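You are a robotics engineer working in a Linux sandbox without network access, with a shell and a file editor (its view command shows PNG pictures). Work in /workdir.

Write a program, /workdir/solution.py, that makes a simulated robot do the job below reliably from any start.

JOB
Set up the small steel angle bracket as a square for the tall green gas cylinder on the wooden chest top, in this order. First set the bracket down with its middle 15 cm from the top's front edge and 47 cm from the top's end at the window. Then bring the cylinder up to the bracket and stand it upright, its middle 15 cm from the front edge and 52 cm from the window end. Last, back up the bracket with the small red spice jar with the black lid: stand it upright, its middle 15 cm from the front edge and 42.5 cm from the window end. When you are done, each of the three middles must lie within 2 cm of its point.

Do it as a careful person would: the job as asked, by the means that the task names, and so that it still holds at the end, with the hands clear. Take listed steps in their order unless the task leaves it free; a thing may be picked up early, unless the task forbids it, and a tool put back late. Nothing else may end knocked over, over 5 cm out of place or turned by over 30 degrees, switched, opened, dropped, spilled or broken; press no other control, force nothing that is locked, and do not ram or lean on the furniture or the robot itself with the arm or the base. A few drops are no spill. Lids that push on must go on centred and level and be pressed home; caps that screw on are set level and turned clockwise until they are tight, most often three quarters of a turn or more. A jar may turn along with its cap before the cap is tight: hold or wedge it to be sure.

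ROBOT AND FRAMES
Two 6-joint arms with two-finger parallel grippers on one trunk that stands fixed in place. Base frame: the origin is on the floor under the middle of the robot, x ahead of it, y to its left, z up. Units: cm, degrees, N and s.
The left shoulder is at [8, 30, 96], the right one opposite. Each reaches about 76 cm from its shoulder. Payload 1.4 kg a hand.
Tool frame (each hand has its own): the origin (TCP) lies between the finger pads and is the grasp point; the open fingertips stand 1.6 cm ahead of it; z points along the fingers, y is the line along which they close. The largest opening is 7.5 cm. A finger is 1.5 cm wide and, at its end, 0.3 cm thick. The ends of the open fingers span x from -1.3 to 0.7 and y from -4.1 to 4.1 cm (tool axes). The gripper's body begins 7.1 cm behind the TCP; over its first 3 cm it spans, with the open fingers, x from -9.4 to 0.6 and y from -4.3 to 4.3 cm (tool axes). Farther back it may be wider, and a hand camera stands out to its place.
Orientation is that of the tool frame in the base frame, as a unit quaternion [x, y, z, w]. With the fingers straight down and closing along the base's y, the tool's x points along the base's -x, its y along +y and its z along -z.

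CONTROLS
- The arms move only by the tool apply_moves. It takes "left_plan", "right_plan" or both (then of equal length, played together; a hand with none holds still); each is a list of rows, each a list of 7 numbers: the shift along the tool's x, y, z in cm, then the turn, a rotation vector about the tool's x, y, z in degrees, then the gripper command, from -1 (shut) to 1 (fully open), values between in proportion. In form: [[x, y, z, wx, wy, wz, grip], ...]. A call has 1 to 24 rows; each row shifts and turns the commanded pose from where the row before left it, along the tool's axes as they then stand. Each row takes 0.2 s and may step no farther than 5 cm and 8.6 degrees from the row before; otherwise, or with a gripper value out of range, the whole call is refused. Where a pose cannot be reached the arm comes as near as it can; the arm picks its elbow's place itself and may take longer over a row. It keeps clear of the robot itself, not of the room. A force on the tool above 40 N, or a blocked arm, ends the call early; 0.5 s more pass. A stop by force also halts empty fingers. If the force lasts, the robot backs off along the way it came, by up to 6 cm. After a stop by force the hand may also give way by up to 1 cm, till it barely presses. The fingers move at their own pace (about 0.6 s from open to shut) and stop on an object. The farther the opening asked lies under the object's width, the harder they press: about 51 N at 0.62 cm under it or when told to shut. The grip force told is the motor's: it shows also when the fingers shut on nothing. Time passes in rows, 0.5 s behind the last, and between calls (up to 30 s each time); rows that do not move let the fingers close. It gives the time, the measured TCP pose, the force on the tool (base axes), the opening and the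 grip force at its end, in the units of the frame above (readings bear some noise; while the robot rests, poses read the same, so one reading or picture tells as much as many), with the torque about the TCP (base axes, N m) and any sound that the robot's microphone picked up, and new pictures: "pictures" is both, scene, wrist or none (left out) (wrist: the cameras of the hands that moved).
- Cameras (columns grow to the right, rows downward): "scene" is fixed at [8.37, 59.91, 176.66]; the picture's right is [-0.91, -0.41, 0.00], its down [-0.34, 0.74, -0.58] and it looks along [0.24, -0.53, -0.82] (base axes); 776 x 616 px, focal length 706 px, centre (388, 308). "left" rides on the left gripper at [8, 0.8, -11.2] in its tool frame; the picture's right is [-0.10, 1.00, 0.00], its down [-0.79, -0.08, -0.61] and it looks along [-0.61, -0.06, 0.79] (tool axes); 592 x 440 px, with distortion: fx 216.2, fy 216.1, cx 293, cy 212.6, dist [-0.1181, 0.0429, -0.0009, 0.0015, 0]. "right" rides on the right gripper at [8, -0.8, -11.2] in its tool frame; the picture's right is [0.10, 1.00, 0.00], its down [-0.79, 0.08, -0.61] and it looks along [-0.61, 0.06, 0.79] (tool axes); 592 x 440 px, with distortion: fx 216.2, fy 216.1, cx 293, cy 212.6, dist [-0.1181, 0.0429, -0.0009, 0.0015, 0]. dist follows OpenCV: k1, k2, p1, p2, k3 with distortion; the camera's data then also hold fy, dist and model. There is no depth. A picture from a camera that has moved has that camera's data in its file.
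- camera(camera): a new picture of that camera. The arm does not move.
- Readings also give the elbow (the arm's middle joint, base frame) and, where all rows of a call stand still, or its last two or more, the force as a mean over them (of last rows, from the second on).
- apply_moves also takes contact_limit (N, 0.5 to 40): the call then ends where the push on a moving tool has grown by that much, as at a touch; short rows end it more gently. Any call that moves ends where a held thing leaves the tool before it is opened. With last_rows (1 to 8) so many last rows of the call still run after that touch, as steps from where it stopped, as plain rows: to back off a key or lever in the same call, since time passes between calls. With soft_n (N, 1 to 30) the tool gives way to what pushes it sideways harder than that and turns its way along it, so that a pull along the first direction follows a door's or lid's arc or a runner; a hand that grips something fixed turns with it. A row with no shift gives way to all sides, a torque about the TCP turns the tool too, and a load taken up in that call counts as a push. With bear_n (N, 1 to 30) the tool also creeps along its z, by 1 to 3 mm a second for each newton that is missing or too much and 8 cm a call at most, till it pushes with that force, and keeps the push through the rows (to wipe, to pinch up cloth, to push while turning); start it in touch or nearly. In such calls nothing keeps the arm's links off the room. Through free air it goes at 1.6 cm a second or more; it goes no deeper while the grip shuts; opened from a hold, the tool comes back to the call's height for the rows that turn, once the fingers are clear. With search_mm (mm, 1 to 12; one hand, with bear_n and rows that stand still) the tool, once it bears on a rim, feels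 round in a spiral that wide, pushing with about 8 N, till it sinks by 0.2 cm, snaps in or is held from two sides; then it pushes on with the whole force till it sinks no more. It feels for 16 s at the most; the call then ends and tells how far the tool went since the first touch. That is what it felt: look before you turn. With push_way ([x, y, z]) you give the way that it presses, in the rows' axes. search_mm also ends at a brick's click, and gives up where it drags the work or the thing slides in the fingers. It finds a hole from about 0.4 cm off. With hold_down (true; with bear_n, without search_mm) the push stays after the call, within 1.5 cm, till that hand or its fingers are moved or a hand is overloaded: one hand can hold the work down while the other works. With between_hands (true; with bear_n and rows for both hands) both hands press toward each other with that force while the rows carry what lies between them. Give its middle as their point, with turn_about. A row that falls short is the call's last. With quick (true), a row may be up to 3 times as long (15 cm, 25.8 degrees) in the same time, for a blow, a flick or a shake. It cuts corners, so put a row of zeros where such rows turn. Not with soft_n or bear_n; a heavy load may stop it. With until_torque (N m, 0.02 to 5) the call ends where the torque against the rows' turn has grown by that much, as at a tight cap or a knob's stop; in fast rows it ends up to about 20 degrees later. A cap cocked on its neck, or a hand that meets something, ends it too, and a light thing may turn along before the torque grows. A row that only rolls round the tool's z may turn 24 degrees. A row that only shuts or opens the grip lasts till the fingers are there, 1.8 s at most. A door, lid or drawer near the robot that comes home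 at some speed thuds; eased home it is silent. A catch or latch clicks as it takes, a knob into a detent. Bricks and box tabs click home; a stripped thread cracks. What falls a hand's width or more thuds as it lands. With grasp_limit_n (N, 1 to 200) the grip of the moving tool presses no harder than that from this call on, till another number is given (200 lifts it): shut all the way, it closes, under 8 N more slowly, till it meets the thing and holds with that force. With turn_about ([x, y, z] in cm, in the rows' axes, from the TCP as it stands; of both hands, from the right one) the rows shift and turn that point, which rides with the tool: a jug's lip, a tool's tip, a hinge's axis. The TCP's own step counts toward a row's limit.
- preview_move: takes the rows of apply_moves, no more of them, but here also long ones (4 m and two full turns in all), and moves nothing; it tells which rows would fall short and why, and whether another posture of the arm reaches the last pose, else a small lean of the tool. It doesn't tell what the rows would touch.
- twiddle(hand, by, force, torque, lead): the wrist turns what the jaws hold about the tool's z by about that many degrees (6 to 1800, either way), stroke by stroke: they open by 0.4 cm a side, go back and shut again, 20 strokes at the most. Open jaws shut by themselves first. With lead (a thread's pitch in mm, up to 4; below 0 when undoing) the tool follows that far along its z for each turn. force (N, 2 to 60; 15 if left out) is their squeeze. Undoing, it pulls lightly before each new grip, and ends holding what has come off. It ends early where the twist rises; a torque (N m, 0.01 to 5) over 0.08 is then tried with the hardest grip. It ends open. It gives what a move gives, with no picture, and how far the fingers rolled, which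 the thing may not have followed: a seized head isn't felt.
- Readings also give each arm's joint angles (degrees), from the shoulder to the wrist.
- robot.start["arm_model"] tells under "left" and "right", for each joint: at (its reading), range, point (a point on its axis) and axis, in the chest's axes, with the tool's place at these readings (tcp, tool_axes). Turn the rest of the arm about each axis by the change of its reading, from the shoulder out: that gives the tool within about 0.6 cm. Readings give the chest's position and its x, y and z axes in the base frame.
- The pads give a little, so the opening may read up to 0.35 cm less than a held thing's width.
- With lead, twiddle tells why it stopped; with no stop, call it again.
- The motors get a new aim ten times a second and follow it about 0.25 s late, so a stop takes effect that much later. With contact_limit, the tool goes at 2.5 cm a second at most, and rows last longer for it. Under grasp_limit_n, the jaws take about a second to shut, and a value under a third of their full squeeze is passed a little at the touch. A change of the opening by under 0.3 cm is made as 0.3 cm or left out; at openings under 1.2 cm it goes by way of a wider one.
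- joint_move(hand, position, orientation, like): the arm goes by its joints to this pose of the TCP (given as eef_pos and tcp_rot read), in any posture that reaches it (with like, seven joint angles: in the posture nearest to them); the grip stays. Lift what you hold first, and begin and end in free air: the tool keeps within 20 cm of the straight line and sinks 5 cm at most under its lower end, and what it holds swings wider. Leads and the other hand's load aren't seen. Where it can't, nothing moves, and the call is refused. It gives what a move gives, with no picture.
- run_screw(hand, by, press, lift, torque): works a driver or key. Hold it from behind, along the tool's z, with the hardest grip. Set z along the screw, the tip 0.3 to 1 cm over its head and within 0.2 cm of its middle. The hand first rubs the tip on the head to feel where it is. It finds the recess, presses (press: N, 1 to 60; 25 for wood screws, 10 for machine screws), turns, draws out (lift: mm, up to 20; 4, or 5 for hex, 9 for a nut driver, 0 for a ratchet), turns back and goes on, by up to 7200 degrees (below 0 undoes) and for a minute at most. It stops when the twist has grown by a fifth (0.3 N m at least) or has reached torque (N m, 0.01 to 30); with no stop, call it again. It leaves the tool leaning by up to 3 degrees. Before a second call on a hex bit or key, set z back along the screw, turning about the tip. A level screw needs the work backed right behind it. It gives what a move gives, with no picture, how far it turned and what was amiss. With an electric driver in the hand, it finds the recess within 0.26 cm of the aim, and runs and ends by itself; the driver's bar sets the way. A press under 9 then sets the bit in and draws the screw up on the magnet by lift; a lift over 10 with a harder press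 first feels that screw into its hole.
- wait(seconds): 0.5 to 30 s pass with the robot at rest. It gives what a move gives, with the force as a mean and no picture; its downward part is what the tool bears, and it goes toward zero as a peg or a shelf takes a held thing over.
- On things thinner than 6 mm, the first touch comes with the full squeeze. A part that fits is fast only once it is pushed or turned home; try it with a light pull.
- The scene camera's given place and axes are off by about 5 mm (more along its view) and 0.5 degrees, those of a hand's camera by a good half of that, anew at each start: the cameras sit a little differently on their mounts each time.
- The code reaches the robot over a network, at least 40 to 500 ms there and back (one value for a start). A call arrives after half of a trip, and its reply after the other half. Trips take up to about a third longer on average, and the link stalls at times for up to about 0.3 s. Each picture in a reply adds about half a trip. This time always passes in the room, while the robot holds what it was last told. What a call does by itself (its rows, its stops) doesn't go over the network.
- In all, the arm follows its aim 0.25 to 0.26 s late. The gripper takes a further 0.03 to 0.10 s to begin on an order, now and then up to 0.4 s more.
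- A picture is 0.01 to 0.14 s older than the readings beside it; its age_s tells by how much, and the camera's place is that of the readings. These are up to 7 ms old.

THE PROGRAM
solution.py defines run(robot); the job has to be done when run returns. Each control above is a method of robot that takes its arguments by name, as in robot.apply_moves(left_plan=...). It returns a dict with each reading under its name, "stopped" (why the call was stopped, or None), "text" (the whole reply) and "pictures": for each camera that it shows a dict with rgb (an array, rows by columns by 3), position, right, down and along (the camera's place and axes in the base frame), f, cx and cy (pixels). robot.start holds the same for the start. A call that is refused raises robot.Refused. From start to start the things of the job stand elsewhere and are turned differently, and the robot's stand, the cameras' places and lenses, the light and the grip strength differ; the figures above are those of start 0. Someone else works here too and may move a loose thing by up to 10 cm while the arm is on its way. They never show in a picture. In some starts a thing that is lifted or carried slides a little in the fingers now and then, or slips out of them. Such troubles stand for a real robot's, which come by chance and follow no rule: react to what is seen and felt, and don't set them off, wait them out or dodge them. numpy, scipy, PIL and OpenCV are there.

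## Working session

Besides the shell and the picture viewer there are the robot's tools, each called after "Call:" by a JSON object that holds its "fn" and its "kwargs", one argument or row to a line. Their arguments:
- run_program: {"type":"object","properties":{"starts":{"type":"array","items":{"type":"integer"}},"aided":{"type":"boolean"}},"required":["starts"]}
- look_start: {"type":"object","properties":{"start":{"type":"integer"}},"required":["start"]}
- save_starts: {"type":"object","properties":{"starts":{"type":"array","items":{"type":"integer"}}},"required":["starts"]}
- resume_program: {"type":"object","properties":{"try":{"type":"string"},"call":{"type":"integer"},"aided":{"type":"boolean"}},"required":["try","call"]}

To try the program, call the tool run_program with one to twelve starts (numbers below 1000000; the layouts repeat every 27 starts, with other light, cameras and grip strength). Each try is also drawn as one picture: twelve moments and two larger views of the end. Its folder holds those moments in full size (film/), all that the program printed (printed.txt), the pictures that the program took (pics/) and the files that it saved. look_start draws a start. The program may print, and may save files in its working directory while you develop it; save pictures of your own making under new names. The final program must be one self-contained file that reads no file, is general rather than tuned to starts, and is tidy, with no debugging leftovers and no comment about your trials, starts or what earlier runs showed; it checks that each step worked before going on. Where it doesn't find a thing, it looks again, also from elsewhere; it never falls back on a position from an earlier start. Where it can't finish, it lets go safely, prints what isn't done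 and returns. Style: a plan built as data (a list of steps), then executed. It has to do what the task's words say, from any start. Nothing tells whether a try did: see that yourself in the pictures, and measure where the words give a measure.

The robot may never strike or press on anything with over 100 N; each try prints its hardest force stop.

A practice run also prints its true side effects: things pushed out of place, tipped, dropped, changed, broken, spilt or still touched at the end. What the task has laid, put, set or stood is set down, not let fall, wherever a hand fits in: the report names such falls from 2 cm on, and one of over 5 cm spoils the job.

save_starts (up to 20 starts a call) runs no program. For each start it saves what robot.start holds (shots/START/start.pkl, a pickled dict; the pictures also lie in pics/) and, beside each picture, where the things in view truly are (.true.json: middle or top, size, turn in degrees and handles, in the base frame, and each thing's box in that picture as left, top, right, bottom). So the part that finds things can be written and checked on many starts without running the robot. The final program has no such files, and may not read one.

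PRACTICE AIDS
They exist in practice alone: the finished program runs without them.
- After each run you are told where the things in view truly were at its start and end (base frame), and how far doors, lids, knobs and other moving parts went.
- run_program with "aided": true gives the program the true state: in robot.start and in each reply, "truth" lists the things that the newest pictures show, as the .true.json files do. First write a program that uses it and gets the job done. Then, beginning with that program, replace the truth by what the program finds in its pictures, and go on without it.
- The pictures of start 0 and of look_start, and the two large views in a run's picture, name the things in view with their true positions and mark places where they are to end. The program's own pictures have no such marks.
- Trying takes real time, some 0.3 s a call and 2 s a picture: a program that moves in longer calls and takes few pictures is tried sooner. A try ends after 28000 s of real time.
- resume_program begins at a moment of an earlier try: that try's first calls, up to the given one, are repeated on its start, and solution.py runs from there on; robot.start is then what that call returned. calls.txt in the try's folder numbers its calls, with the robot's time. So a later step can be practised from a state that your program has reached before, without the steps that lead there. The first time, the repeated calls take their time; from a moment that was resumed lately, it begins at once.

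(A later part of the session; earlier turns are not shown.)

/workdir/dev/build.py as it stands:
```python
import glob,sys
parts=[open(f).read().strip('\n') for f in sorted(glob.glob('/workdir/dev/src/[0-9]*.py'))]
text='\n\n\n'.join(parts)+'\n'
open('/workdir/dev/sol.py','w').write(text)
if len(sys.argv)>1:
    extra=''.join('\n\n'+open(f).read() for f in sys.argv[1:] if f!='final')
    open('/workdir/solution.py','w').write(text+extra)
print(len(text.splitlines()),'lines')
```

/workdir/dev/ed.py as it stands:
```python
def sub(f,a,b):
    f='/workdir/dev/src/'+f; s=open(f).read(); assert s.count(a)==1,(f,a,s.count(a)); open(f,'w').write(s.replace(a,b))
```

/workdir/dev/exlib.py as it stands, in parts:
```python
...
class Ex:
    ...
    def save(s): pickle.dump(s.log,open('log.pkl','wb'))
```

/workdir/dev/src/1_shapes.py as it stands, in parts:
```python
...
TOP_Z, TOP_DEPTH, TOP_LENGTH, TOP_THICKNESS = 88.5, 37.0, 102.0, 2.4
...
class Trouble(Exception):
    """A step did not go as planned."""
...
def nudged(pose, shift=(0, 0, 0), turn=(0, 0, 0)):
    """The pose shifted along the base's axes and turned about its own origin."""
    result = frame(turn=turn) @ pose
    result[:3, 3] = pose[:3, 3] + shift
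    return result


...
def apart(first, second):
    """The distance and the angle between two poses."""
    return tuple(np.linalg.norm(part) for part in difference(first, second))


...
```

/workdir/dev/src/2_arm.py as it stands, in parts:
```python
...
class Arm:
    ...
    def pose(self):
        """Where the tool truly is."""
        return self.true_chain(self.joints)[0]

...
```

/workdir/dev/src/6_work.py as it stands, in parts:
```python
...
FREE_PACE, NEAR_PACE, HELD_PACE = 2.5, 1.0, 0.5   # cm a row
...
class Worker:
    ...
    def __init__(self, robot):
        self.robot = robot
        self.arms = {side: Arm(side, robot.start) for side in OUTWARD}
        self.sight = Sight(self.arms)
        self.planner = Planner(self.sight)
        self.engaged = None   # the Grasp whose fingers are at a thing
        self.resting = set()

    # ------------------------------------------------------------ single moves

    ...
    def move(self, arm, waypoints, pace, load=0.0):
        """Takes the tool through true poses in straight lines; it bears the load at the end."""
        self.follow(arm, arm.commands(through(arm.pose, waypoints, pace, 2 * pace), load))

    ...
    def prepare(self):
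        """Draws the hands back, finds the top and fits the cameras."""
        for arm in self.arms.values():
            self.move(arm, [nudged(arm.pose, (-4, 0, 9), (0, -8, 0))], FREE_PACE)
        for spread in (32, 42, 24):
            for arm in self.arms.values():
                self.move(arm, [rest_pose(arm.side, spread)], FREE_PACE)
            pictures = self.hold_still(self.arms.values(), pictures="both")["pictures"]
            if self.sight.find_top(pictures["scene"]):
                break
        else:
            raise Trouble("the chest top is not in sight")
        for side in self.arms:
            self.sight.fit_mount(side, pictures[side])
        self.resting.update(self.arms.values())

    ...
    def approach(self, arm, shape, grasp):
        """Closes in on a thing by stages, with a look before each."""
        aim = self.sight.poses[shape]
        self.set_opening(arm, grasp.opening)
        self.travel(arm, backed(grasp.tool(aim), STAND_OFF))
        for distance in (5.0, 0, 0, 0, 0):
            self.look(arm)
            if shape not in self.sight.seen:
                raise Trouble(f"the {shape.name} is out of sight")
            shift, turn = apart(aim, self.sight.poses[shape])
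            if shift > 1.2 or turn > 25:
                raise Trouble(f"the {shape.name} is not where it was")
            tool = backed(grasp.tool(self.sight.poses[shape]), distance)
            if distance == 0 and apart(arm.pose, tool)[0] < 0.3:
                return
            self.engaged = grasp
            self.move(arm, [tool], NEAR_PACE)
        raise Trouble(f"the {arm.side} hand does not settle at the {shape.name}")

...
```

```bash
cd /workdir/runs/014_start120; sed -n 1,80p trace.txt | cut -c1-230; ls pics | head -40; cat printed.txt | head -20
```

```text
#1 t1.4 move.follow l n4 p[26.8, 30.2, 97.36] F[-0.1, 0.9, -2.3] w7.49 g0.1  
#2 t2.8 move.follow r n4 p[26.66, -29.9, 97.57] F[-0.1, 0.3, -3.5] w7.49 g0.1  
#3 t4.5 move.follow l n5 p[21.89, 32.15, 102.09] F[0.3, -0.2, 0.9] w7.49 g0.1  
#4 t6.2 move.follow r n5 p[21.95, -31.81, 102.05] F[3.2, 2.8, 2.6] w7.49 g0.0  
#5 t7.0 _run_code.prepare l n1 p[21.82, 32.18, 102.07] F[1.8, -1.1, 1.5] w7.49 g0.2  
#5 t7.0 _run_code.prepare r n1 p[21.93, -31.83, 102.05] F[0.6, 1.6, 1.0] w7.49 g0.0  
#6 t8.2 survey.look l n1 p[21.82, 32.18, 102.07] F[0.3, -1.2, 0.6] w7.49 g0.1  
#6 t8.2 survey.look r n1 p[21.93, -31.83, 102.05] F[2.2, 0.6, 1.5] w7.49 g0.0  
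      lerr[-0.32 -0.15 -0.19][1.95 1.60 -0.11] rerr[-0.17 -0.67 0.28][0.54 -1.17 -2.17]
      cyli e[-0.03 0.01 0.00] @[50.1, 21.5, 98.2] jar e[-0.06 -0.09 0.05] @[48.0, -22.9, 92.2] brac e[0.02 -0.04 0.00] y3 @[49.1, -13.6, 90.0] knob e[-0.08 -0.29 0.00]
#7 t11.6 approach.set_opening r n4 p[21.84, -31.83, 102.06] F[1.1, 1.6, 1.4] w3.79 g0.1  
#8 t14.5 move.follow r n11 p[42.26, -14.71, 97.84] F[-6.0, -3.7, -2.8] w3.79 g0.0  
#9 t15.3 approach.look r n1 p[42.29, -14.69, 97.86] F[-3.6, -2.5, -2.3] w3.79 g0.0  
      rerr[-0.25 -0.43 0.33][1.10 -1.29 -2.20]
      cyli e[-0.04 0.03 0.00] @[50.1, 21.5, 98.2] jar e[-0.07 -0.11 0.05] @[48.0, -22.9, 92.2] brac e[-0.03 -0.01 0.00] y1 @[49.1, -13.6, 90.0]
#10 t17.2 move.follow r n5 p[44.58, -13.5, 94.7] F[0.8, -0.5, 1.2] w3.79 g0.0  
#11 t18.0 approach.look r n1 p[44.65, -13.46, 94.75] F[-0.4, -0.9, 0.0] w3.79 g0.1  
      rerr[-0.23 -0.46 0.23][1.10 -1.26 -2.19]
      cyli e[-0.04 0.03 0.00] @[50.1, 21.5, 98.2] jar e[-0.11 -0.07 0.05] @[48.0, -22.9, 92.2] brac e[0.14 -0.14 0.00] y1 @[56.1, -20.6, 90.0]
#12 t21.6 move.follow r n10 p[39.47, -13.45, 102.33] F[0.1, -1.6, -2.6] w3.79 g0.1  
#13 t24.5 move.follow r n11 p[22.48, -31.3, 101.97] F[1.0, 2.0, 1.9] w3.79 g0.1  
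#14 t25.3 survey.look l n1 p[21.79, 32.19, 102.02] F[1.2, -0.9, 0.4] w7.49 g0.0  
#14 t25.3 survey.look r n1 p[22.47, -31.31, 101.97] F[1.2, 1.7, 1.4] w3.79 g0.1  
      lerr[-0.34 -0.14 -0.17][1.92 1.61 -0.16] rerr[-0.26 -0.58 0.28][0.44 -1.18 -2.16]
      cyli e[-0.04 0.03 0.00] @[50.1, 21.5, 98.2] jar e[-0.10 -0.04 0.05] @[48.0, -22.9, 92.2] brac e[0.02 -0.14 0.00] y0 @[56.1, -20.6, 90.0] knob e[-0.08 -0.29 0.00]
#15 t27.3 approach.set_opening r n4 p[22.47, -31.31, 101.96] F[1.3, 1.9, 1.4] w3.79 g0.2  
#16 t30.6 move.follow r n13 p[50.32, -21.55, 98.89] F[-9.4, -2.6, -3.8] w3.79 g0.0  
#17 t31.4 approach.look r n1 p[50.33, -21.54, 98.9] F[-5.1, -1.6, -2.1] w3.79 g0.0  
      rerr[-0.20 -0.58 0.25][0.59 -1.29 -2.33]
      cyli e[-0.04 0.03 0.00] @[50.1, 21.5, 98.2] jar e[-0.07 -0.10 0.05] @[48.0, -22.9, 92.2] brac e[-0.05 -0.15 0.00] y0 @[56.1, -20.6, 90.0]
#18 t33.4 move.follow r n5 p[52.31, -21.14, 95.3] F[-0.2, -1.0, 2.2] w3.79 g0.1  
#19 t34.2 approach.look r n1 p[52.31, -21.16, 95.3] F[0.3, -0.9, 0.1] w3.79 g0.0  
      rerr[-0.22 -0.58 0.22][0.58 -1.23 -2.31]
      cyli e[-0.04 0.03 0.00] @[50.1, 21.5, 98.2] jar e[-0.11 -0.05 0.05] @[48.0, -22.9, 92.2] brac e[-0.05 -0.15 0.00] y0 @[56.1, -20.6, 90.0]
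#20 t36.3 move.follow r n6 p[54.12, -21.18, 90.11] F[0.2, 0.8, -0.3] w3.79 g0.0  
#21 t37.2 approach.look r n1 p[54.11, -21.15, 90.1] F[-3.9, -0.1, 1.0] w3.79 g0.2  
      rerr[-0.19 -0.50 0.20][0.57 -1.33 -2.01]
      cyli e[-0.04 0.03 0.00] @[50.1, 21.5, 98.2] jar e[-0.11 -0.03 0.05] @[48.0, -22.9, 92.2] brac? e[-0.05 -0.15 0.00] y0 @[56.1, -20.6, 90.0]
#22 t40.1 move.follow r n10 p[50.59, -21.5, 97.6] F[-2.8, -2.0, -3.3] w3.79 g0.1  
#23 t43.6 move.follow r n14 p[22.2, -31.54, 101.97] F[2.5, 2.6, 3.4] w3.79 g0.0  
#24 t44.4 survey.look l n1 p[21.77, 32.2, 101.99] F[0.1, -0.7, -0.5] w7.49 g0.1  
#24 t44.4 survey.look r n1 p[22.2, -31.54, 101.98] F[1.1, 0.2, 1.4] w3.79 g0.2  
      lerr[-0.32 -0.12 -0.19][1.92 1.60 -0.13] rerr[-0.22 -0.57 0.32][0.49 -1.35 -2.15]
      cyli e[-0.04 0.03 0.00] @[50.1, 21.5, 98.2] jar e[-0.11 -0.03 0.05] @[48.0, -22.9, 92.2] brac e[-0.04 -0.13 0.00] y-0 @[56.1, -20.6, 90.0] knob e[-0.08 -0.29 0.00]
#25 t46.4 approach.set_opening r n4 p[22.19, -31.54, 101.97] F[1.6, 1.5, 2.1] w3.79 g0.0  
#26 t49.7 move.follow r n13 p[50.49, -21.2, 99.18] F[-10.0, -3.0, -4.6] w3.79 g0.1  
#27 t50.5 approach.look r n1 p[50.51, -21.21, 99.21] F[-4.6, -1.6, -2.1] w3.79 g0.0  
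      rerr[-0.21 -0.59 0.26][0.62 -1.29 -2.31]
      cyli e[-0.04 0.03 0.00] @[50.1, 21.5, 98.2] jar e[-0.05 -0.12 0.05] @[48.0, -22.9, 92.2] brac e[-0.09 -0.15 0.00] y-1 @[56.1, -20.6, 90.0]
#28 t52.4 move.follow r n5 p[52.19, -21.09, 95.03] F[-2.5, -1.0, 0.1] w3.79 g0.1  
#29 t53.3 approach.look r n1 p[52.18, -21.09, 95.03] F[-0.4, -0.1, 1.3] w3.79 g0.1  
      rerr[-0.16 -0.51 0.25][0.61 -1.43 -2.00]
      cyli e[-0.04 0.03 0.00] @[50.1, 21.5, 98.2] jar e[-0.09 -0.21 0.05] @[48.0, -22.9, 92.2] brac e[-0.05 -0.18 0.00] y-0 @[56.1, -20.6, 90.0]
#30 t55.2 move.follow r n5 p[54.03, -21.01, 90.07] F[-7.1, -0.4, -1.2] w3.79 g0.1  
#31 t56.1 approach.look r n1 p[54.1, -21.02, 90.15] F[-6.8, -1.3, -1.1] w3.79 g0.0  
      rerr[-0.17 -0.55 0.23][0.46 -1.38 -2.05]
      cyli e[-0.04 0.03 0.00] @[50.1, 21.5, 98.2] jar e[-0.12 -0.05 0.05] @[48.0, -22.9, 92.2] brac? e[-0.05 -0.18 0.00] y-0 @[56.1, -20.6, 90.0]
#32 t59.0 move.follow r n10 p[50.94, -21.24, 97.95] F[6.4, 0.9, 0.2] w3.79 g0.1  
#33 t62.5 move.follow r n14 p[22.3, -31.4, 101.97] F[1.7, 1.3, 2.2] w3.79 g0.1  
#34 t63.3 survey.look l n1 p[21.75, 32.2, 101.97] F[0.5, -1.1, 0.8] w7.49 g0.1  
#34 t63.3 survey.look r n1 p[22.3, -31.4, 101.97] F[1.1, 3.1, 1.6] w3.79 g0.0  
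      lerr[-0.31 -0.12 -0.18][1.91 1.54 -0.21] rerr[-0.25 -0.58 0.30][0.47 -1.23 -2.20]
      cyli e[-0.04 0.03 0.00] @[50.1, 21.5, 98.2] jar e[-0.11 -0.03 0.05] @[48.0, -22.9, 92.2] brac e[-0.03 -0.14 0.00] y-1 @[56.1, -20.6, 90.0] knob e[-0.08 -0.29 0.00]
#35 t65.3 approach.set_opening r n4 p[22.25, -31.43, 101.96] F[1.2, 0.9, 1.0] w3.79 g0.1  
#36 t68.6 move.follow r n13 p[50.12, -21.33, 99.31] F[-8.3, -1.9, -4.2] w3.79 g0.0  
#37 t69.4 approach.look r n1 p[50.13, -21.33, 99.32] F[-6.0, -1.7, -2.2] w3.79 g0.1  
      rerr[-0.20 -0.56 0.29][0.66 -1.34 -2.30]
      cyli e[-0.04 0.02 0.00] @[50.1, 21.5, 98.2] jar e[-0.07 -0.08 0.05] @[48.0, -22.9, 92.2] brac e[-0.06 -0.15 0.00] y-1 @[56.1, -20.6, 90.0]
#38 t71.4 move.follow r n5 p[52.35, -21.11, 95.0] F[-2.1, -1.1, 0.5] w3.79 g0.0  
#39 t72.2 approach.look r n1 p[52.35, -21.11, 95.0] F[-2.4, -0.5, 1.0] w3.79 g0.1  
      rerr[-0.21 -0.52 0.22][0.60 -1.28 -2.08]
      cyli e[-0.04 0.02 0.00] @[50.1, 21.5, 98.2] jar e[-0.07 -0.20 0.05] @[48.0, -22.9, 92.2] brac e[-0.05 -0.15 0.00] y-0 @[56.1, -20.6, 90.0]
#40 t74.2 move.follow r n5 p[54.32, -20.93, 90.37] F[4.2, 1.4, 2.5] w3.79 g0.0  
#41 t75.0 approach.look r n1 p[54.31, -20.93, 90.36] F[-1.2, 0.7, 1.6] w3.79 g0.0  
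      rerr[-0.17 -0.50 0.24][0.56 -1.37 -1.95]
      cyli e[-0.04 0.02 0.00] @[50.1, 21.5, 98.2] jar e[-0.13 -0.05 0.05] @[48.0, -22.9, 92.2] brac? e[-0.05 -0.15 0.00] y-0 @[56.1, -20.6, 90.0]
#42 t77.9 move.follow r n10 p[50.86, -21.33, 97.95] F[-4.1, -0.8, -4.0] w3.79 g0.1  
#43 t81.4 move.follow r n14 p[22.42, -31.51, 102.32] F[2.4, 2.3, 2.1] w3.79 g0.0  
#44 t82.2 survey.look l n1 p[21.72, 32.19, 101.96] F[0.8, -0.8, 0.4] w7.49 g0.0  
#44 t82.2 survey.look r n1 p[22.42, -31.53, 102.32] F[1.4, 1.6, 2.0] w3.79 g0.1  
000_left.json
000_left.png
000_right.json
000_right.png
000_scene.json
000_scene.png
006_left.json
006_left.png
006_right.json
006_right.png
006_scene.json
006_scene.png
007_left.json
007_left.png
007_right.json
007_right.png
007_scene.json
007_scene.png
011_right.json
011_right.png
011_scene.json
011_scene.png
013_right.json
013_right.png
013_scene.json
013_scene.png
017_left.json
017_left.png
017_right.json
017_right.png
017_scene.json
017_scene.png
021_right.json
021_right.png
021_scene.json
021_scene.png
023_right.json
023_right.png
023_scene.json
023_scene.png
Trying again: the angle bracket is not where it was.
Trying again: the angle bracket is out of sight.
Trying again: the angle bracket is out of sight.
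Trying again: the angle bracket is out of sight.
Trying again: the angle bracket is out of sight.
Trying again: the angle bracket is out of sight.
Trying again: the angle bracket is out of sight.
Trying again: the angle bracket is out of sight.
Trying again: the angle bracket is out of sight.
Trying again: the angle bracket is out of sight.
Trying again: the angle bracket is out of sight.
Trying again: the angle bracket is out of sight.
Not done: the angle bracket at 15 cm from the front edge and 47 cm from the window end.
Not done: the gas cylinder at 15 cm from the front edge and 52 cm from the window end.
Not done: the spice jar at 15 cm from the front edge and 42.5 cm from the window end.
```

```bash
cd /workdir/runs/014_start120; python - <<'E'
from PIL import Image
import glob
fs=['pics/023_right.png','pics/025_right.png','pics/023_scene.png','pics/025_scene.png']
import os
print([os.path.exists(f) for f in fs])
ims=[Image.open(f).convert('RGB') for f in fs]
W=776*2;H=440+616
m=Image.new('RGB',(W,H))
m.paste(ims[0],(0,0));m.paste(ims[1],(776,0));m.paste(ims[2],(0,440));m.paste(ims[3],(776,440))
m.save('/tmp/m.png')
E
```

```text
[True, True, True, True]
```

View /tmp/m.png

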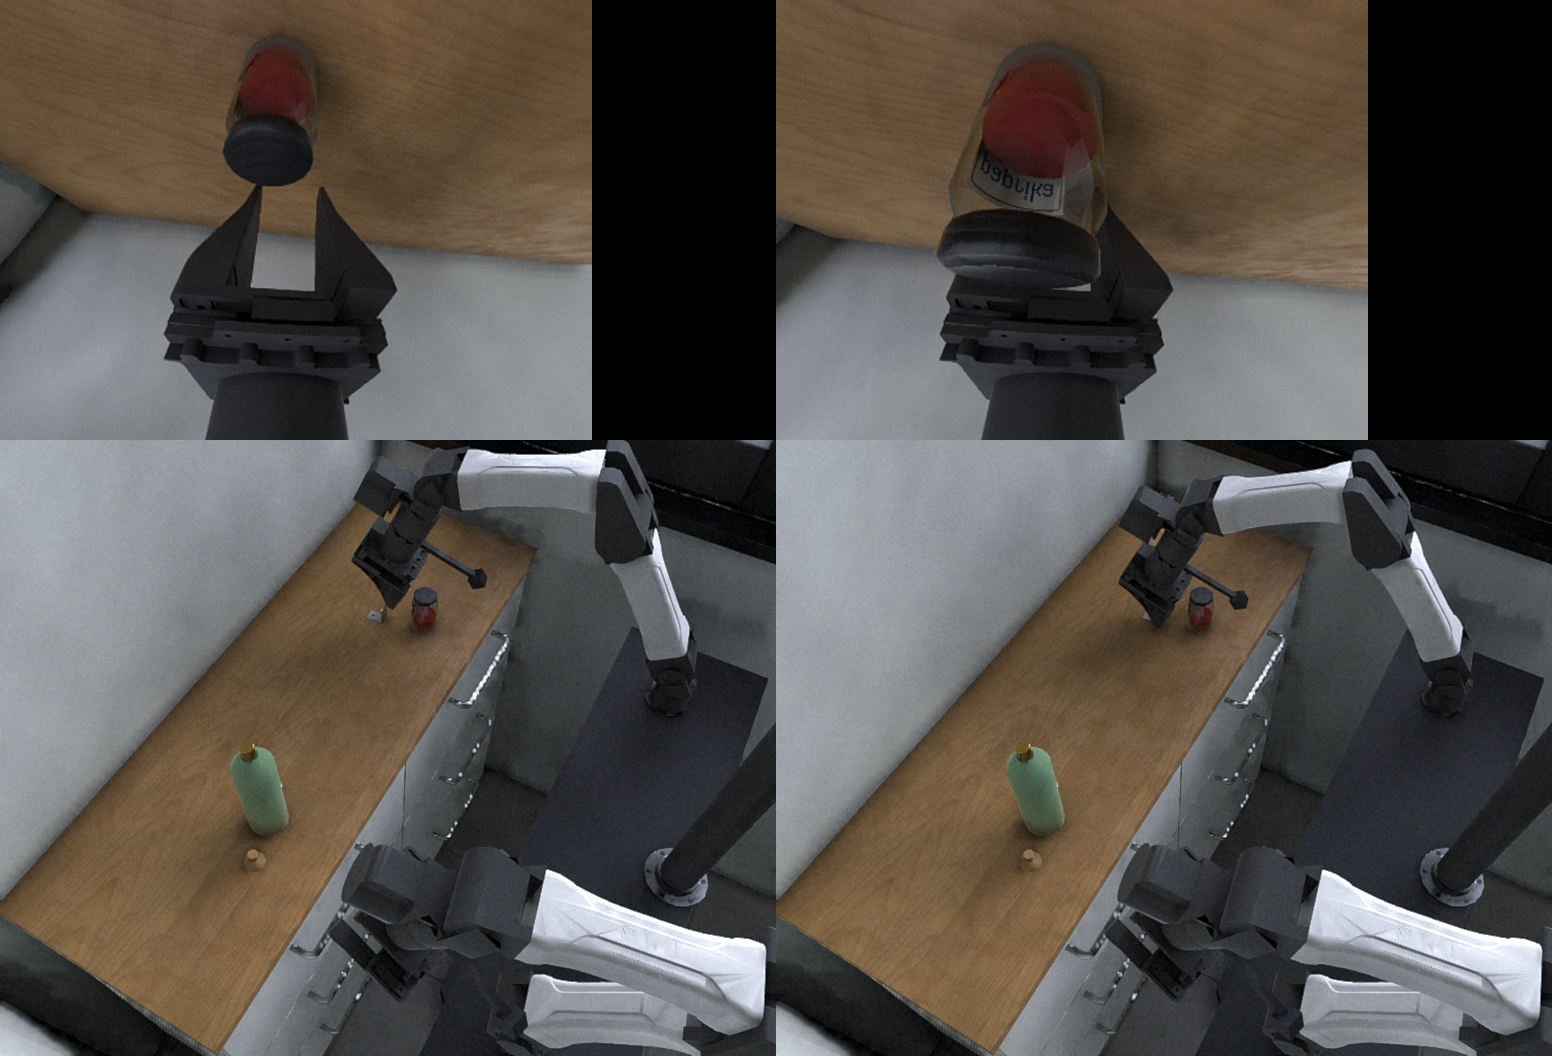

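```bash
cd /workdir/dev; cat ed.py; python - <<'E'
from ed import sub
sub('6_work.py','''        self.engaged = None   # the Grasp whose fingers are at a thing
        self.resting = set()
''','''        self.engaged = None     # the Grasp whose fingers are at a thing
        self.blind_spots = []   # the poses at which a thing went out of sight as a hand came near
        self.resting = set()
''')
sub('6_work.py','''        """Closes in on a thing by stages, with a look before each."""
        aim = self.sight.poses[shape]
''','''        """Closes in on a thing by stages, with a look before each.

        A thing may go out of sight only once a look from afar has shown that it is merely hidden.
        """
        aim = self.sight.poses[shape]
        merely_hidden = any(apart(aim, pose)[0] < 1 for pose in self.blind_spots)
''')
sub('6_work.py','''            if shape not in self.sight.seen:
                raise Trouble(f"the {shape.name} is out of sight")
''','''            if shape not in self.sight.seen and not merely_hidden:
                self.blind_spots.append(aim)
                raise Trouble(f"the {shape.name} is out of sight")
''')
E
python build.py devlog.py; cat ../runs/014_start120/calls.txt | head -20
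```

```text
def sub(f,a,b):
    f='/workdir/dev/src/'+f; s=open(f).read(); assert s.count(a)==1,(f,a,s.count(a)); open(f,'w').write(s.replace(a,b))
1259 lines
1 1.4 s apply_moves
2 2.8 s apply_moves
3 4.5 s apply_moves
4 6.2 s apply_moves
5 7.0 s apply_moves
6 8.2 s apply_moves
7 11.6 s apply_moves
8 14.5 s apply_moves
9 15.3 s apply_moves
10 17.2 s apply_moves
11 18.0 s apply_moves
12 21.6 s apply_moves
13 24.5 s apply_moves
14 25.3 s apply_moves
15 27.3 s apply_moves
16 30.6 s apply_moves
17 31.4 s apply_moves
18 33.4 s apply_moves
19 34.2 s apply_moves
20 36.3 s apply_moves
```

Call:
{"fn": "resume_program", "kwargs": {
  "try": "014_start120",
  "call": 14,
  "aided": true
}}

```text
start 120: the program ran to its end; ended at 26 s after 0 calls; force stops 0; side effects: none; picture: runs/015_start120/film.png
truly, at the start (base frame, cm): angle bracket middle [49.1, -13.6, 90.0], turned 0.0 degrees; canning chest top top [55.0, 0.0, 88.5], turned -90.0 degrees; soda gas cylinder middle [50.1, 21.5, 98.2], turned 1.0 degrees; paprika jar middle [48.0, -22.9, 92.2], turned 68.0 degrees; spare wooden knob middle [48.0, 28.0, 89.8], turned 90.0 degrees; right canning chest top drawer middle [48.3, -25.0, 69.3], slid to 0.0 (shut 0.0, open 17.5); left canning chest top drawer middle [48.3, 25.0, 69.3], slid to 0.0 (shut 0.0, open 17.5)
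truly, at the end (base frame, cm): angle bracket middle [56.1, -20.6, 90.0], turned 6.0 degrees; canning chest top top [55.0, 0.0, 88.5], turned -90.0 degrees; soda gas cylinder middle [50.1, 21.5, 98.2], turned 1.0 degrees; paprika jar middle [48.0, -22.9, 92.2], turned 68.0 degrees; spare wooden knob middle [48.0, 28.0, 89.8], turned 90.0 degrees; right canning chest top drawer middle [48.3, -25.0, 69.3], slid to 0.0 (shut 0.0, open 17.5); left canning chest top drawer middle [48.3, 25.0, 69.3], slid to 0.0 (shut 0.0, open 17.5)
truly, parts that move: right canning chest top drawer slides from 0 (shut) to 175 (open) mm: 0 at the start, 0 to 0 on the way, 0 at the end; left canning chest top drawer slides from 0 (shut) to 175 (open) mm: 0 at the start, 0 to 0 on the way, 0 at the end
Stopping: the left hand cannot reach its aim.
Not done: the angle bracket at 15 cm from the front edge and 47 cm from the window end.
Not done: the gas cylinder at 15 cm from the front edge and 52 cm from the window end.
Not done: the spice jar at 15 cm from the front edge and 42.5 cm from the window end.
```

```bash
cd /workdir/dev; python - <<'E'
from ed import sub
sub('6_work.py','''            self.move(arm, [nudged(arm.pose, (-4, 0, 9), (0, -8, 0))], FREE_PACE)
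''','''            if arm.pose[2, 3] < TOP_Z + 9:
                self.move(arm, [nudged(arm.pose, (-4, 0, 9), (0, -8, 0))], FREE_PACE)
''')
E
python build.py devlog.py
```

```text
1260 lines
```

Call:
{"fn": "resume_program", "kwargs": {
  "try": "014_start120",
  "call": 14,
  "aided": true
}}

```text
start 120: the program ran to its end; ended at 210 s after 99 calls; force stops 0; side effects: none; picture: runs/016_start120/film.png
truly, at the start (base frame, cm): angle bracket middle [49.1, -13.6, 90.0], turned 0.0 degrees; canning chest top top [55.0, 0.0, 88.5], turned -90.0 degrees; soda gas cylinder middle [50.1, 21.5, 98.2], turned 1.0 degrees; paprika jar middle [48.0, -22.9, 92.2], turned 68.0 degrees; spare wooden knob middle [48.0, 28.0, 89.8], turned 90.0 degrees; right canning chest top drawer middle [48.3, -25.0, 69.3], slid to 0.0 (shut 0.0, open 17.5); left canning chest top drawer middle [48.3, 25.0, 69.3], slid to 0.0 (shut 0.0, open 17.5)
truly, at the end (base frame, cm): angle bracket middle [53.1, -3.6, 90.0], turned -1.0 degrees; canning chest top top [55.0, 0.0, 88.5], turned -90.0 degrees; soda gas cylinder middle [53.3, 0.5, 98.2], turned -6.0 degrees; paprika jar middle [53.5, -8.3, 92.2], turned 99.0 degrees; spare wooden knob middle [48.0, 28.0, 89.8], turned 90.0 degrees; left canning chest top drawer middle [48.3, 25.0, 69.3], slid to 0.0 (shut 0.0, open 17.5); right canning chest top drawer middle [48.3, -25.0, 69.3], slid to 0.0 (shut 0.0, open 17.5)
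truly, parts that move: right canning chest top drawer slides from 0 (shut) to 175 (open) mm: 0 at the start, 0 to 0 on the way, 0 at the end; left canning chest top drawer slides from 0 (shut) to 175 (open) mm: 0 at the start, 0 to 0 on the way, 0 at the end
Trying again: the angle bracket is out of sight.
Trying again: the left hand was stopped: stopped in row 8 (left hand): the held thing left the tool; the commanded pose is now the measured one.
Done: the bracket, the cylinder and the jar stand at their points.
```

Call:
{"fn": "run_program", "kwargs": {
  "starts": [123,124,125,126,127,128,129,130,131,132,133,134],
  "aided": true
}}

```text
start 123: the program ran to its end; ended at 133 s after 72 calls; force stops 0; side effects: none; picture: runs/017_start123/film.png
truly, at the start (base frame, cm): angle bracket middle [45.9, -11.8, 90.0], turned 179.0 degrees; canning chest top top [55.0, 0.0, 88.5], turned -90.0 degrees; soda gas cylinder middle [50.2, 18.2, 98.2], turned -4.0 degrees; paprika jar middle [50.0, -22.7, 92.2], turned -76.0 degrees; spare wooden knob middle [46.1, 28.0, 89.8], turned 90.0 degrees; right canning chest top drawer middle [48.3, -25.0, 69.3], slid to 0.0 (shut 0.0, open 17.5); left canning chest top drawer middle [48.3, 25.0, 69.3], slid to 0.0 (shut 0.0, open 17.5)
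truly, at the end (base frame, cm): angle bracket middle [53.2, -3.8, 90.0], turned 179.0 degrees; canning chest top top [55.0, 0.0, 88.5], turned -90.0 degrees; soda gas cylinder middle [52.7, 0.8, 98.2], turned -19.0 degrees; paprika jar middle [53.4, -8.3, 92.2], turned -60.0 degrees; spare wooden knob middle [46.1, 28.0, 89.8], turned 90.0 degrees; right canning chest top drawer middle [48.3, -25.0, 69.3], slid to 0.0 (shut 0.0, open 17.5); left canning chest top drawer middle [48.3, 25.0, 69.3], slid to 0.0 (shut 0.0, open 17.5)
truly, parts that move: right canning chest top drawer slides from 0 (shut) to 175 (open) mm: 0 at the start, 0 to 0 on the way, 0 at the end; left canning chest top drawer slides from 0 (shut) to 175 (open) mm: 0 at the start, 0 to 0 on the way, 0 at the end
Done: the bracket, the cylinder and the jar stand at their points.

start 124: the program ran to its end; ended at 200 s after 109 calls; force stops 0; side effects: none; picture: runs/017_start124/film.png
truly, at the start (base frame, cm): angle bracket middle [43.7, -12.0, 90.0], turned 90.0 degrees; canning chest top top [50.0, 0.0, 88.5], turned -90.0 degrees; soda gas cylinder middle [49.6, 18.0, 98.2], turned 167.0 degrees; paprika jar middle [43.7, -20.3, 92.2], turned -1.0 degrees; spare wooden knob middle [44.7, 28.0, 89.8], turned 90.0 degrees; right canning chest top drawer middle [43.3, -25.0, 69.3], slid to 0.0 (shut 0.0, open 17.5); left canning chest top drawer middle [43.3, 25.0, 69.3], slid to 0.0 (shut 0.0, open 17.5)
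truly, at the end (base frame, cm): angle bracket middle [47.9, -3.6, 90.0], turned 90.0 degrees; canning chest top top [50.0, 0.0, 88.5], turned -90.0 degrees; soda gas cylinder middle [47.9, 1.5, 98.2], turned 132.0 degrees; paprika jar middle [48.3, -8.1, 92.2], turned 12.0 degrees; spare wooden knob middle [44.7, 28.0, 89.8], turned 90.0 degrees; left canning chest top drawer middle [43.3, 25.0, 69.3], slid to 0.0 (shut 0.0, open 17.5); right canning chest top drawer middle [43.3, -25.0, 69.3], slid to 0.0 (shut 0.0, open 17.5)
truly, parts that move: right canning chest top drawer slides from 0 (shut) to 175 (open) mm: 0 at the start, 0 to 0 on the way, 0 at the end; left canning chest top drawer slides from 0 (shut) to 175 (open) mm: 0 at the start, 0 to 0 on the way, 0 at the end
Trying again: the angle bracket is not where it was.
Trying again: the left hand was stopped: stopped in row 8 (left hand): the held thing left the tool; the commanded pose is now the measured one.
Trying again: the left hand was stopped: stopped in row 8 (left hand): the held thing left the tool; the commanded pose is now the measured one.
Done: the bracket, the cylinder and the jar stand at their points.

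start 125: the program ran to its end; ended at 205 s after 113 calls; force stops 0; side effects: none; picture: runs/017_start125/film.png
truly, at the start (base frame, cm): angle bracket middle [52.0, -12.4, 90.0], turned -115.0 degrees; canning chest top top [60.0, 0.0, 88.5], turned -90.0 degrees; soda gas cylinder middle [54.4, 14.4, 98.2], turned -85.0 degrees; paprika jar middle [53.8, -22.6, 92.2], turned -102.0 degrees; spare wooden knob middle [51.1, 28.0, 89.8], turned 90.0 degrees; right canning chest top drawer middle [53.3, -25.0, 69.3], slid to 0.0 (shut 0.0, open 17.5); left canning chest top drawer middle [53.3, 25.0, 69.3], slid to 0.0 (shut 0.0, open 17.5)
truly, at the end (base frame, cm): angle bracket middle [58.0, -3.9, 90.0], turned -75.0 degrees; soda gas cylinder middle [58.6, 1.1, 98.2], turned -97.0 degrees; paprika jar middle [58.8, -8.2, 92.2], turned -76.0 degrees; spare wooden knob middle [51.1, 28.0, 89.8], turned 90.0 degrees
truly, parts that move: right canning chest top drawer slides from 0 (shut) to 175 (open) mm: 0 at the start, 0 to 0 on the way, 0 at the end; left canning chest top drawer slides from 0 (shut) to 175 (open) mm: 0 at the start, 0 to 0 on the way, 0 at the end
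Trying again: the angle bracket is not where it was.
Trying again: the right hand does not settle at the angle bracket.
Trying again: the right hand does not settle at the spice jar.
Done: the bracket, the cylinder and the jar stand at their points.

start 126: the program ran to its end; ended at 159 s after 95 calls; force stops 0; side effects: none; picture: runs/017_start126/film.png
truly, at the start (base frame, cm): angle bracket middle [40.0, -17.0, 90.0], turned 90.0 degrees; canning chest top top [50.0, -5.0, 88.5], turned -90.0 degrees; soda gas cylinder middle [43.7, 13.7, 98.2], turned 91.0 degrees; paprika jar middle [43.7, -23.1, 92.2], turned -160.0 degrees; spare wooden knob middle [41.0, 23.0, 89.8], turned 90.0 degrees; right canning chest top drawer middle [43.3, -30.0, 69.3], slid to 0.0 (shut 0.0, open 17.5); left canning chest top drawer middle [43.3, 20.0, 69.3], slid to 0.0 (shut 0.0, open 17.5)
truly, at the end (base frame, cm): angle bracket middle [48.1, -8.7, 90.0], turned 90.0 degrees; canning chest top top [50.0, -5.0, 88.5], turned -90.0 degrees; soda gas cylinder middle [48.0, -3.5, 98.2], turned 91.0 degrees; paprika jar middle [49.1, -13.2, 92.2], turned -149.0 degrees; spare wooden knob middle [41.0, 23.0, 89.8], turned 90.0 degrees; right canning chest top drawer middle [43.3, -30.0, 69.3], slid to 0.0 (shut 0.0, open 17.5); left canning chest top drawer middle [43.3, 20.0, 69.3], slid to 0.0 (shut 0.0, open 17.5)
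truly, parts that move: right canning chest top drawer slides from 0 (shut) to 175 (open) mm: 0 at the start, 0 to 0 on the way, 0 at the end; left canning chest top drawer slides from 0 (shut) to 175 (open) mm: 0 at the start, 0 to 0 on the way, 0 at the end
Trying again: the left hand was stopped: stopped in row 5 (left hand): the held thing left the tool; the commanded pose is now the measured one.
Done: the bracket, the cylinder and the jar stand at their points.

start 127: the program ran to its end; ended at 153 s after 71 calls; force stops 0; side effects: none; picture: runs/017_start127/film.png
truly, at the start (base frame, cm): angle bracket middle [46.6, -16.0, 90.0], turned -159.0 degrees; canning chest top top [55.0, -5.0, 88.5], turned -90.0 degrees; soda gas cylinder middle [53.2, 16.4, 98.2], turned -84.0 degrees; paprika jar middle [49.6, -27.1, 92.2], turned -167.0 degrees; spare wooden knob middle [49.7, 23.0, 89.8], turned 90.0 degrees; right canning chest top drawer middle [48.3, -30.0, 69.3], slid to 0.0 (shut 0.0, open 17.5); left canning chest top drawer middle [48.3, 20.0, 69.3], slid to 0.0 (shut 0.0, open 17.5)
truly, at the end (base frame, cm): angle bracket middle [52.7, -9.0, 90.0], turned -180.0 degrees; canning chest top top [55.0, -5.0, 88.5], turned -90.0 degrees; soda gas cylinder middle [53.0, -4.3, 98.2], turned -104.0 degrees; paprika jar middle [53.2, -13.3, 92.2], turned -151.0 degrees; spare wooden knob middle [49.7, 23.0, 89.8], turned 90.0 degrees; right canning chest top drawer middle [48.3, -30.0, 69.3], slid to 0.0 (shut 0.0, open 17.5); left canning chest top drawer middle [48.3, 20.0, 69.3], slid to 0.0 (shut 0.0, open 17.5)
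truly, parts that move: right canning chest top drawer slides from 0 (shut) to 175 (open) mm: 0 at the start, 0 to 0 on the way, 0 at the end; left canning chest top drawer slides from 0 (shut) to 175 (open) mm: 0 at the start, 0 to 0 on the way, 0 at the end
Done: the bracket, the cylinder and the jar stand at their points.

start 128: the program ran to its end; ended at 129 s after 71 calls; force stops 0; side effects: none; picture: runs/017_start128/film.png
truly, at the start (base frame, cm): angle bracket middle [46.1, -7.0, 90.0], turned 90.0 degrees; canning chest top top [55.0, 5.0, 88.5], turned -90.0 degrees; soda gas cylinder middle [48.8, 18.4, 98.2], turned -86.0 degrees; paprika jar middle [51.1, -13.1, 92.2], turned 65.0 degrees; spare wooden knob middle [47.1, 33.0, 89.8], turned 90.0 degrees; left canning chest top drawer middle [48.3, 30.0, 69.3], slid to 0.0 (shut 0.0, open 17.5); right canning chest top drawer middle [48.3, -20.0, 69.3], slid to 0.0 (shut 0.0, open 17.5)
truly, at the end (base frame, cm): angle bracket middle [52.8, 1.1, 90.0], turned 91.0 degrees; canning chest top top [55.0, 5.0, 88.5], turned -90.0 degrees; soda gas cylinder middle [52.9, 6.4, 98.2], turned -98.0 degrees; paprika jar middle [53.3, -3.3, 92.2], turned 74.0 degrees; spare wooden knob middle [47.1, 33.0, 89.8], turned 90.0 degrees; left canning chest top drawer middle [48.3, 30.0, 69.3], slid to 0.0 (shut 0.0, open 17.5); right canning chest top drawer middle [48.3, -20.0, 69.3], slid to 0.0 (shut 0.0, open 17.5)
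truly, parts that move: left canning chest top drawer slides from 0 (shut) to 175 (open) mm: 0 at the start, 0 to 0 on the way, 0 at the end; right canning chest top drawer slides from 0 (shut) to 175 (open) mm: 0 at the start, 0 to 0 on the way, 0 at the end
Done: the bracket, the cylinder and the jar stand at their points.

start 129: the program ran to its end; ended at 148 s after 75 calls; force stops 0; side effects: none; picture: runs/017_start129/film.png
truly, at the start (base frame, cm): angle bracket middle [47.0, -12.6, 90.0], turned -3.0 degrees; canning chest top top [55.0, 0.0, 88.5], turned -90.0 degrees; soda gas cylinder middle [48.6, 14.9, 98.2], turned -172.0 degrees; paprika jar middle [47.7, -20.3, 92.2], turned -19.0 degrees; spare wooden knob middle [48.0, 26.7, 89.8], turned 90.0 degrees; right canning chest top drawer middle [48.3, -25.0, 69.3], slid to 0.0 (shut 0.0, open 17.5); left canning chest top drawer middle [48.3, 25.0, 69.3], slid to 0.0 (shut 0.0, open 17.5)
truly, at the end (base frame, cm): angle bracket middle [53.1, -3.8, 90.0], turned 0.0 degrees; canning chest top top [55.0, 0.0, 88.5], turned -90.0 degrees; soda gas cylinder middle [53.0, 0.8, 98.2], turned 176.0 degrees; paprika jar middle [53.2, -8.3, 92.2], turned -8.0 degrees; spare wooden knob middle [48.0, 26.7, 89.8], turned 90.0 degrees; left canning chest top drawer middle [48.3, 25.0, 69.3], slid to 0.0 (shut 0.0, open 17.5); right canning chest top drawer middle [48.3, -25.0, 69.3], slid to 0.0 (shut 0.0, open 17.5)
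truly, parts that move: right canning chest top drawer slides from 0 (shut) to 175 (open) mm: 0 at the start, 0 to 0 on the way, 0 at the end; left canning chest top drawer slides from 0 (shut) to 175 (open) mm: 0 at the start, 0 to 0 on the way, 0 at the end
Done: the bracket, the cylinder and the jar stand at their points.

start 130: the program ran to its end; ended at 142 s after 75 calls; force stops 0; side effects: none; picture: runs/017_start130/film.png
truly, at the start (base frame, cm): angle bracket middle [45.5, -7.0, 90.0], turned 90.0 degrees; canning chest top top [55.0, 5.0, 88.5], turned -90.0 degrees; soda gas cylinder middle [47.2, 18.6, 98.2], turned -94.0 degrees; paprika jar middle [47.6, -12.9, 92.2], turned -97.0 degrees; spare wooden knob middle [46.5, 33.0, 89.8], turned 90.0 degrees; left canning chest top drawer middle [48.3, 30.0, 69.3], slid to 0.0 (shut 0.0, open 17.5); right canning chest top drawer middle [48.3, -20.0, 69.3], slid to 0.0 (shut 0.0, open 17.5)
truly, at the end (base frame, cm): angle bracket middle [52.7, 0.8, 90.0], turned 90.0 degrees; canning chest top top [55.0, 5.0, 88.5], turned -90.0 degrees; soda gas cylinder middle [52.9, 5.9, 98.2], turned -106.0 degrees; paprika jar middle [53.3, -3.3, 92.2], turned -90.0 degrees; spare wooden knob middle [46.5, 33.0, 89.8], turned 90.0 degrees; left canning chest top drawer middle [48.3, 30.0, 69.3], slid to 0.0 (shut 0.0, open 17.5); right canning chest top drawer middle [48.3, -20.0, 69.3], slid to 0.0 (shut 0.0, open 17.5)
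truly, parts that move: left canning chest top drawer slides from 0 (shut) to 175 (open) mm: 0 at the start, 0 to 0 on the way, 0 at the end; right canning chest top drawer slides from 0 (shut) to 175 (open) mm: 0 at the start, 0 to 0 on the way, 0 at the end
Trying again: the angle bracket is not where it was.
Done: the bracket, the cylinder and the jar stand at their points.

start 131: the program ran to its end; ended at 142 s after 73 calls; force stops 0; side effects: none; picture: runs/017_start131/film.png
truly, at the start (base frame, cm): angle bracket middle [40.7, -17.0, 90.0], turned 90.0 degrees; canning chest top top [50.0, -5.0, 88.5], turned -90.0 degrees; soda gas cylinder middle [43.7, 13.6, 98.2], turned 168.0 degrees; paprika jar middle [44.4, -24.3, 92.2], turned 9.0 degrees; spare wooden knob middle [41.7, 23.0, 89.8], turned 90.0 degrees; right canning chest top drawer middle [43.3, -30.0, 69.3], slid to 0.0 (shut 0.0, open 17.5); left canning chest top drawer middle [43.3, 20.0, 69.3], slid to 0.0 (shut 0.0, open 17.5)
truly, at the end (base frame, cm): angle bracket middle [48.1, -8.8, 90.0], turned 90.0 degrees; canning chest top top [50.0, -5.0, 88.5], turned -90.0 degrees; soda gas cylinder middle [48.2, -3.5, 98.2], turned 153.0 degrees; paprika jar middle [48.2, -13.2, 92.2], turned 22.0 degrees; spare wooden knob middle [41.7, 23.0, 89.8], turned 90.0 degrees; right canning chest top drawer middle [43.3, -30.0, 69.3], slid to 0.0 (shut 0.0, open 17.5); left canning chest top drawer middle [43.3, 20.0, 69.3], slid to 0.0 (shut 0.0, open 17.5)
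truly, parts that move: right canning chest top drawer slides from 0 (shut) to 175 (open) mm: 0 at the start, 0 to 0 on the way, 0 at the end; left canning chest top drawer slides from 0 (shut) to 175 (open) mm: 0 at the start, 0 to 0 on the way, 0 at the end
Done: the bracket, the cylinder and the jar stand at their points.

start 132: the program ran to its end; ended at 146 s after 71 calls; force stops 0; side effects: none; picture: runs/017_start132/film.png
truly, at the start (base frame, cm): angle bracket middle [53.5, -17.0, 90.0], turned 90.0 degrees; canning chest top top [60.0, -5.0, 88.5], turned -90.0 degrees; soda gas cylinder middle [60.5, 16.6, 98.2], turned 171.0 degrees; paprika jar middle [55.2, -27.3, 92.2], turned -61.0 degrees; spare wooden knob middle [54.5, 23.0, 89.8], turned 90.0 degrees; right canning chest top drawer middle [53.3, -30.0, 69.3], slid to 0.0 (shut 0.0, open 17.5); left canning chest top drawer middle [53.3, 20.0, 69.3], slid to 0.0 (shut 0.0, open 17.5)
truly, at the end (base frame, cm): angle bracket middle [57.9, -8.6, 90.0], turned 90.0 degrees; canning chest top top [60.0, -5.0, 88.5], turned -90.0 degrees; soda gas cylinder middle [58.1, -3.7, 98.2], turned 151.0 degrees; paprika jar middle [58.3, -13.2, 92.2], turned -46.0 degrees; spare wooden knob middle [54.5, 23.0, 89.8], turned 90.0 degrees; right canning chest top drawer middle [53.3, -30.0, 69.3], slid to 0.0 (shut 0.0, open 17.5)
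truly, parts that move: right canning chest top drawer slides from 0 (shut) to 175 (open) mm: 0 at the start, 0 to 0 on the way, 0 at the end; left canning chest top drawer slides from 0 (shut) to 175 (open) mm: 0 at the start, 0 to 0 on the way, 0 at the end
Done: the bracket, the cylinder and the jar stand at their points.

start 133: the program ran to its end; ended at 170 s after 75 calls; force stops 0; side effects: none; picture: runs/017_start133/film.png
truly, at the start (base frame, cm): angle bracket middle [45.5, -18.3, 90.0], turned -6.0 degrees; canning chest top top [55.0, -5.0, 88.5], turned -90.0 degrees; soda gas cylinder middle [48.7, 13.2, 98.2], turned -172.0 degrees; paprika jar middle [47.6, -26.0, 92.2], turned 90.0 degrees; spare wooden knob middle [45.6, 23.0, 89.8], turned 90.0 degrees; right canning chest top drawer middle [48.3, -30.0, 69.3], slid to 0.0 (shut 0.0, open 17.5); left canning chest top drawer middle [48.3, 20.0, 69.3], slid to 0.0 (shut 0.0, open 17.5)
truly, at the end (base frame, cm): angle bracket middle [53.2, -8.8, 90.0], turned -1.0 degrees; canning chest top top [55.0, -5.0, 88.5], turned -90.0 degrees; soda gas cylinder middle [53.1, -4.3, 98.2], turned 173.0 degrees; paprika jar middle [53.4, -13.2, 92.2], turned 116.0 degrees; spare wooden knob middle [45.6, 23.0, 89.8], turned 90.0 degrees; right canning chest top drawer middle [48.3, -30.0, 69.3], slid to 0.0 (shut 0.0, open 17.5); left canning chest top drawer middle [48.3, 20.0, 69.3], slid to 0.0 (shut 0.0, open 17.5)
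truly, parts that move: right canning chest top drawer slides from 0 (shut) to 175 (open) mm: 0 at the start, 0 to 0 on the way, 0 at the end; left canning chest top drawer slides from 0 (shut) to 175 (open) mm: 0 at the start, 0 to 0 on the way, 0 at the end
Done: the bracket, the cylinder and the jar stand at their points.

start 134: the program ran to its end; ended at 129 s after 71 calls; force stops 0; side effects: none; picture: runs/017_start134/film.png
truly, at the start (base frame, cm): angle bracket middle [46.7, -11.9, 90.0], turned 12.0 degrees; canning chest top top [55.0, 0.0, 88.5], turned -90.0 degrees; soda gas cylinder middle [52.0, 18.8, 98.2], turned 90.0 degrees; paprika jar middle [48.9, -17.5, 92.2], turned -162.0 degrees; spare wooden knob middle [48.0, 29.8, 89.8], turned 90.0 degrees; right canning chest top drawer middle [48.3, -25.0, 69.3], slid to 0.0 (shut 0.0, open 17.5); left canning chest top drawer middle [48.3, 25.0, 69.3], slid to 0.0 (shut 0.0, open 17.5)
truly, at the end (base frame, cm): angle bracket middle [53.1, -3.8, 90.0], turned 3.0 degrees; canning chest top top [55.0, 0.0, 88.5], turned -90.0 degrees; soda gas cylinder middle [53.0, 0.7, 98.2], turned 71.0 degrees; paprika jar middle [53.2, -8.2, 92.2], turned -153.0 degrees; spare wooden knob middle [48.0, 29.8, 89.8], turned 90.0 degrees; right canning chest top drawer middle [48.3, -25.0, 69.3], slid to 0.0 (shut 0.0, open 17.5); left canning chest top drawer middle [48.3, 25.0, 69.3], slid to 0.0 (shut 0.0, open 17.5)
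truly, parts that move: right canning chest top drawer slides from 0 (shut) to 175 (open) mm: 0 at the start, 0 to 0 on the way, 0 at the end; left canning chest top drawer slides from 0 (shut) to 175 (open) mm: 0 at the start, 0 to 0 on the way, 0 at the end
Done: the bracket, the cylinder and the jar stand at their points.
```

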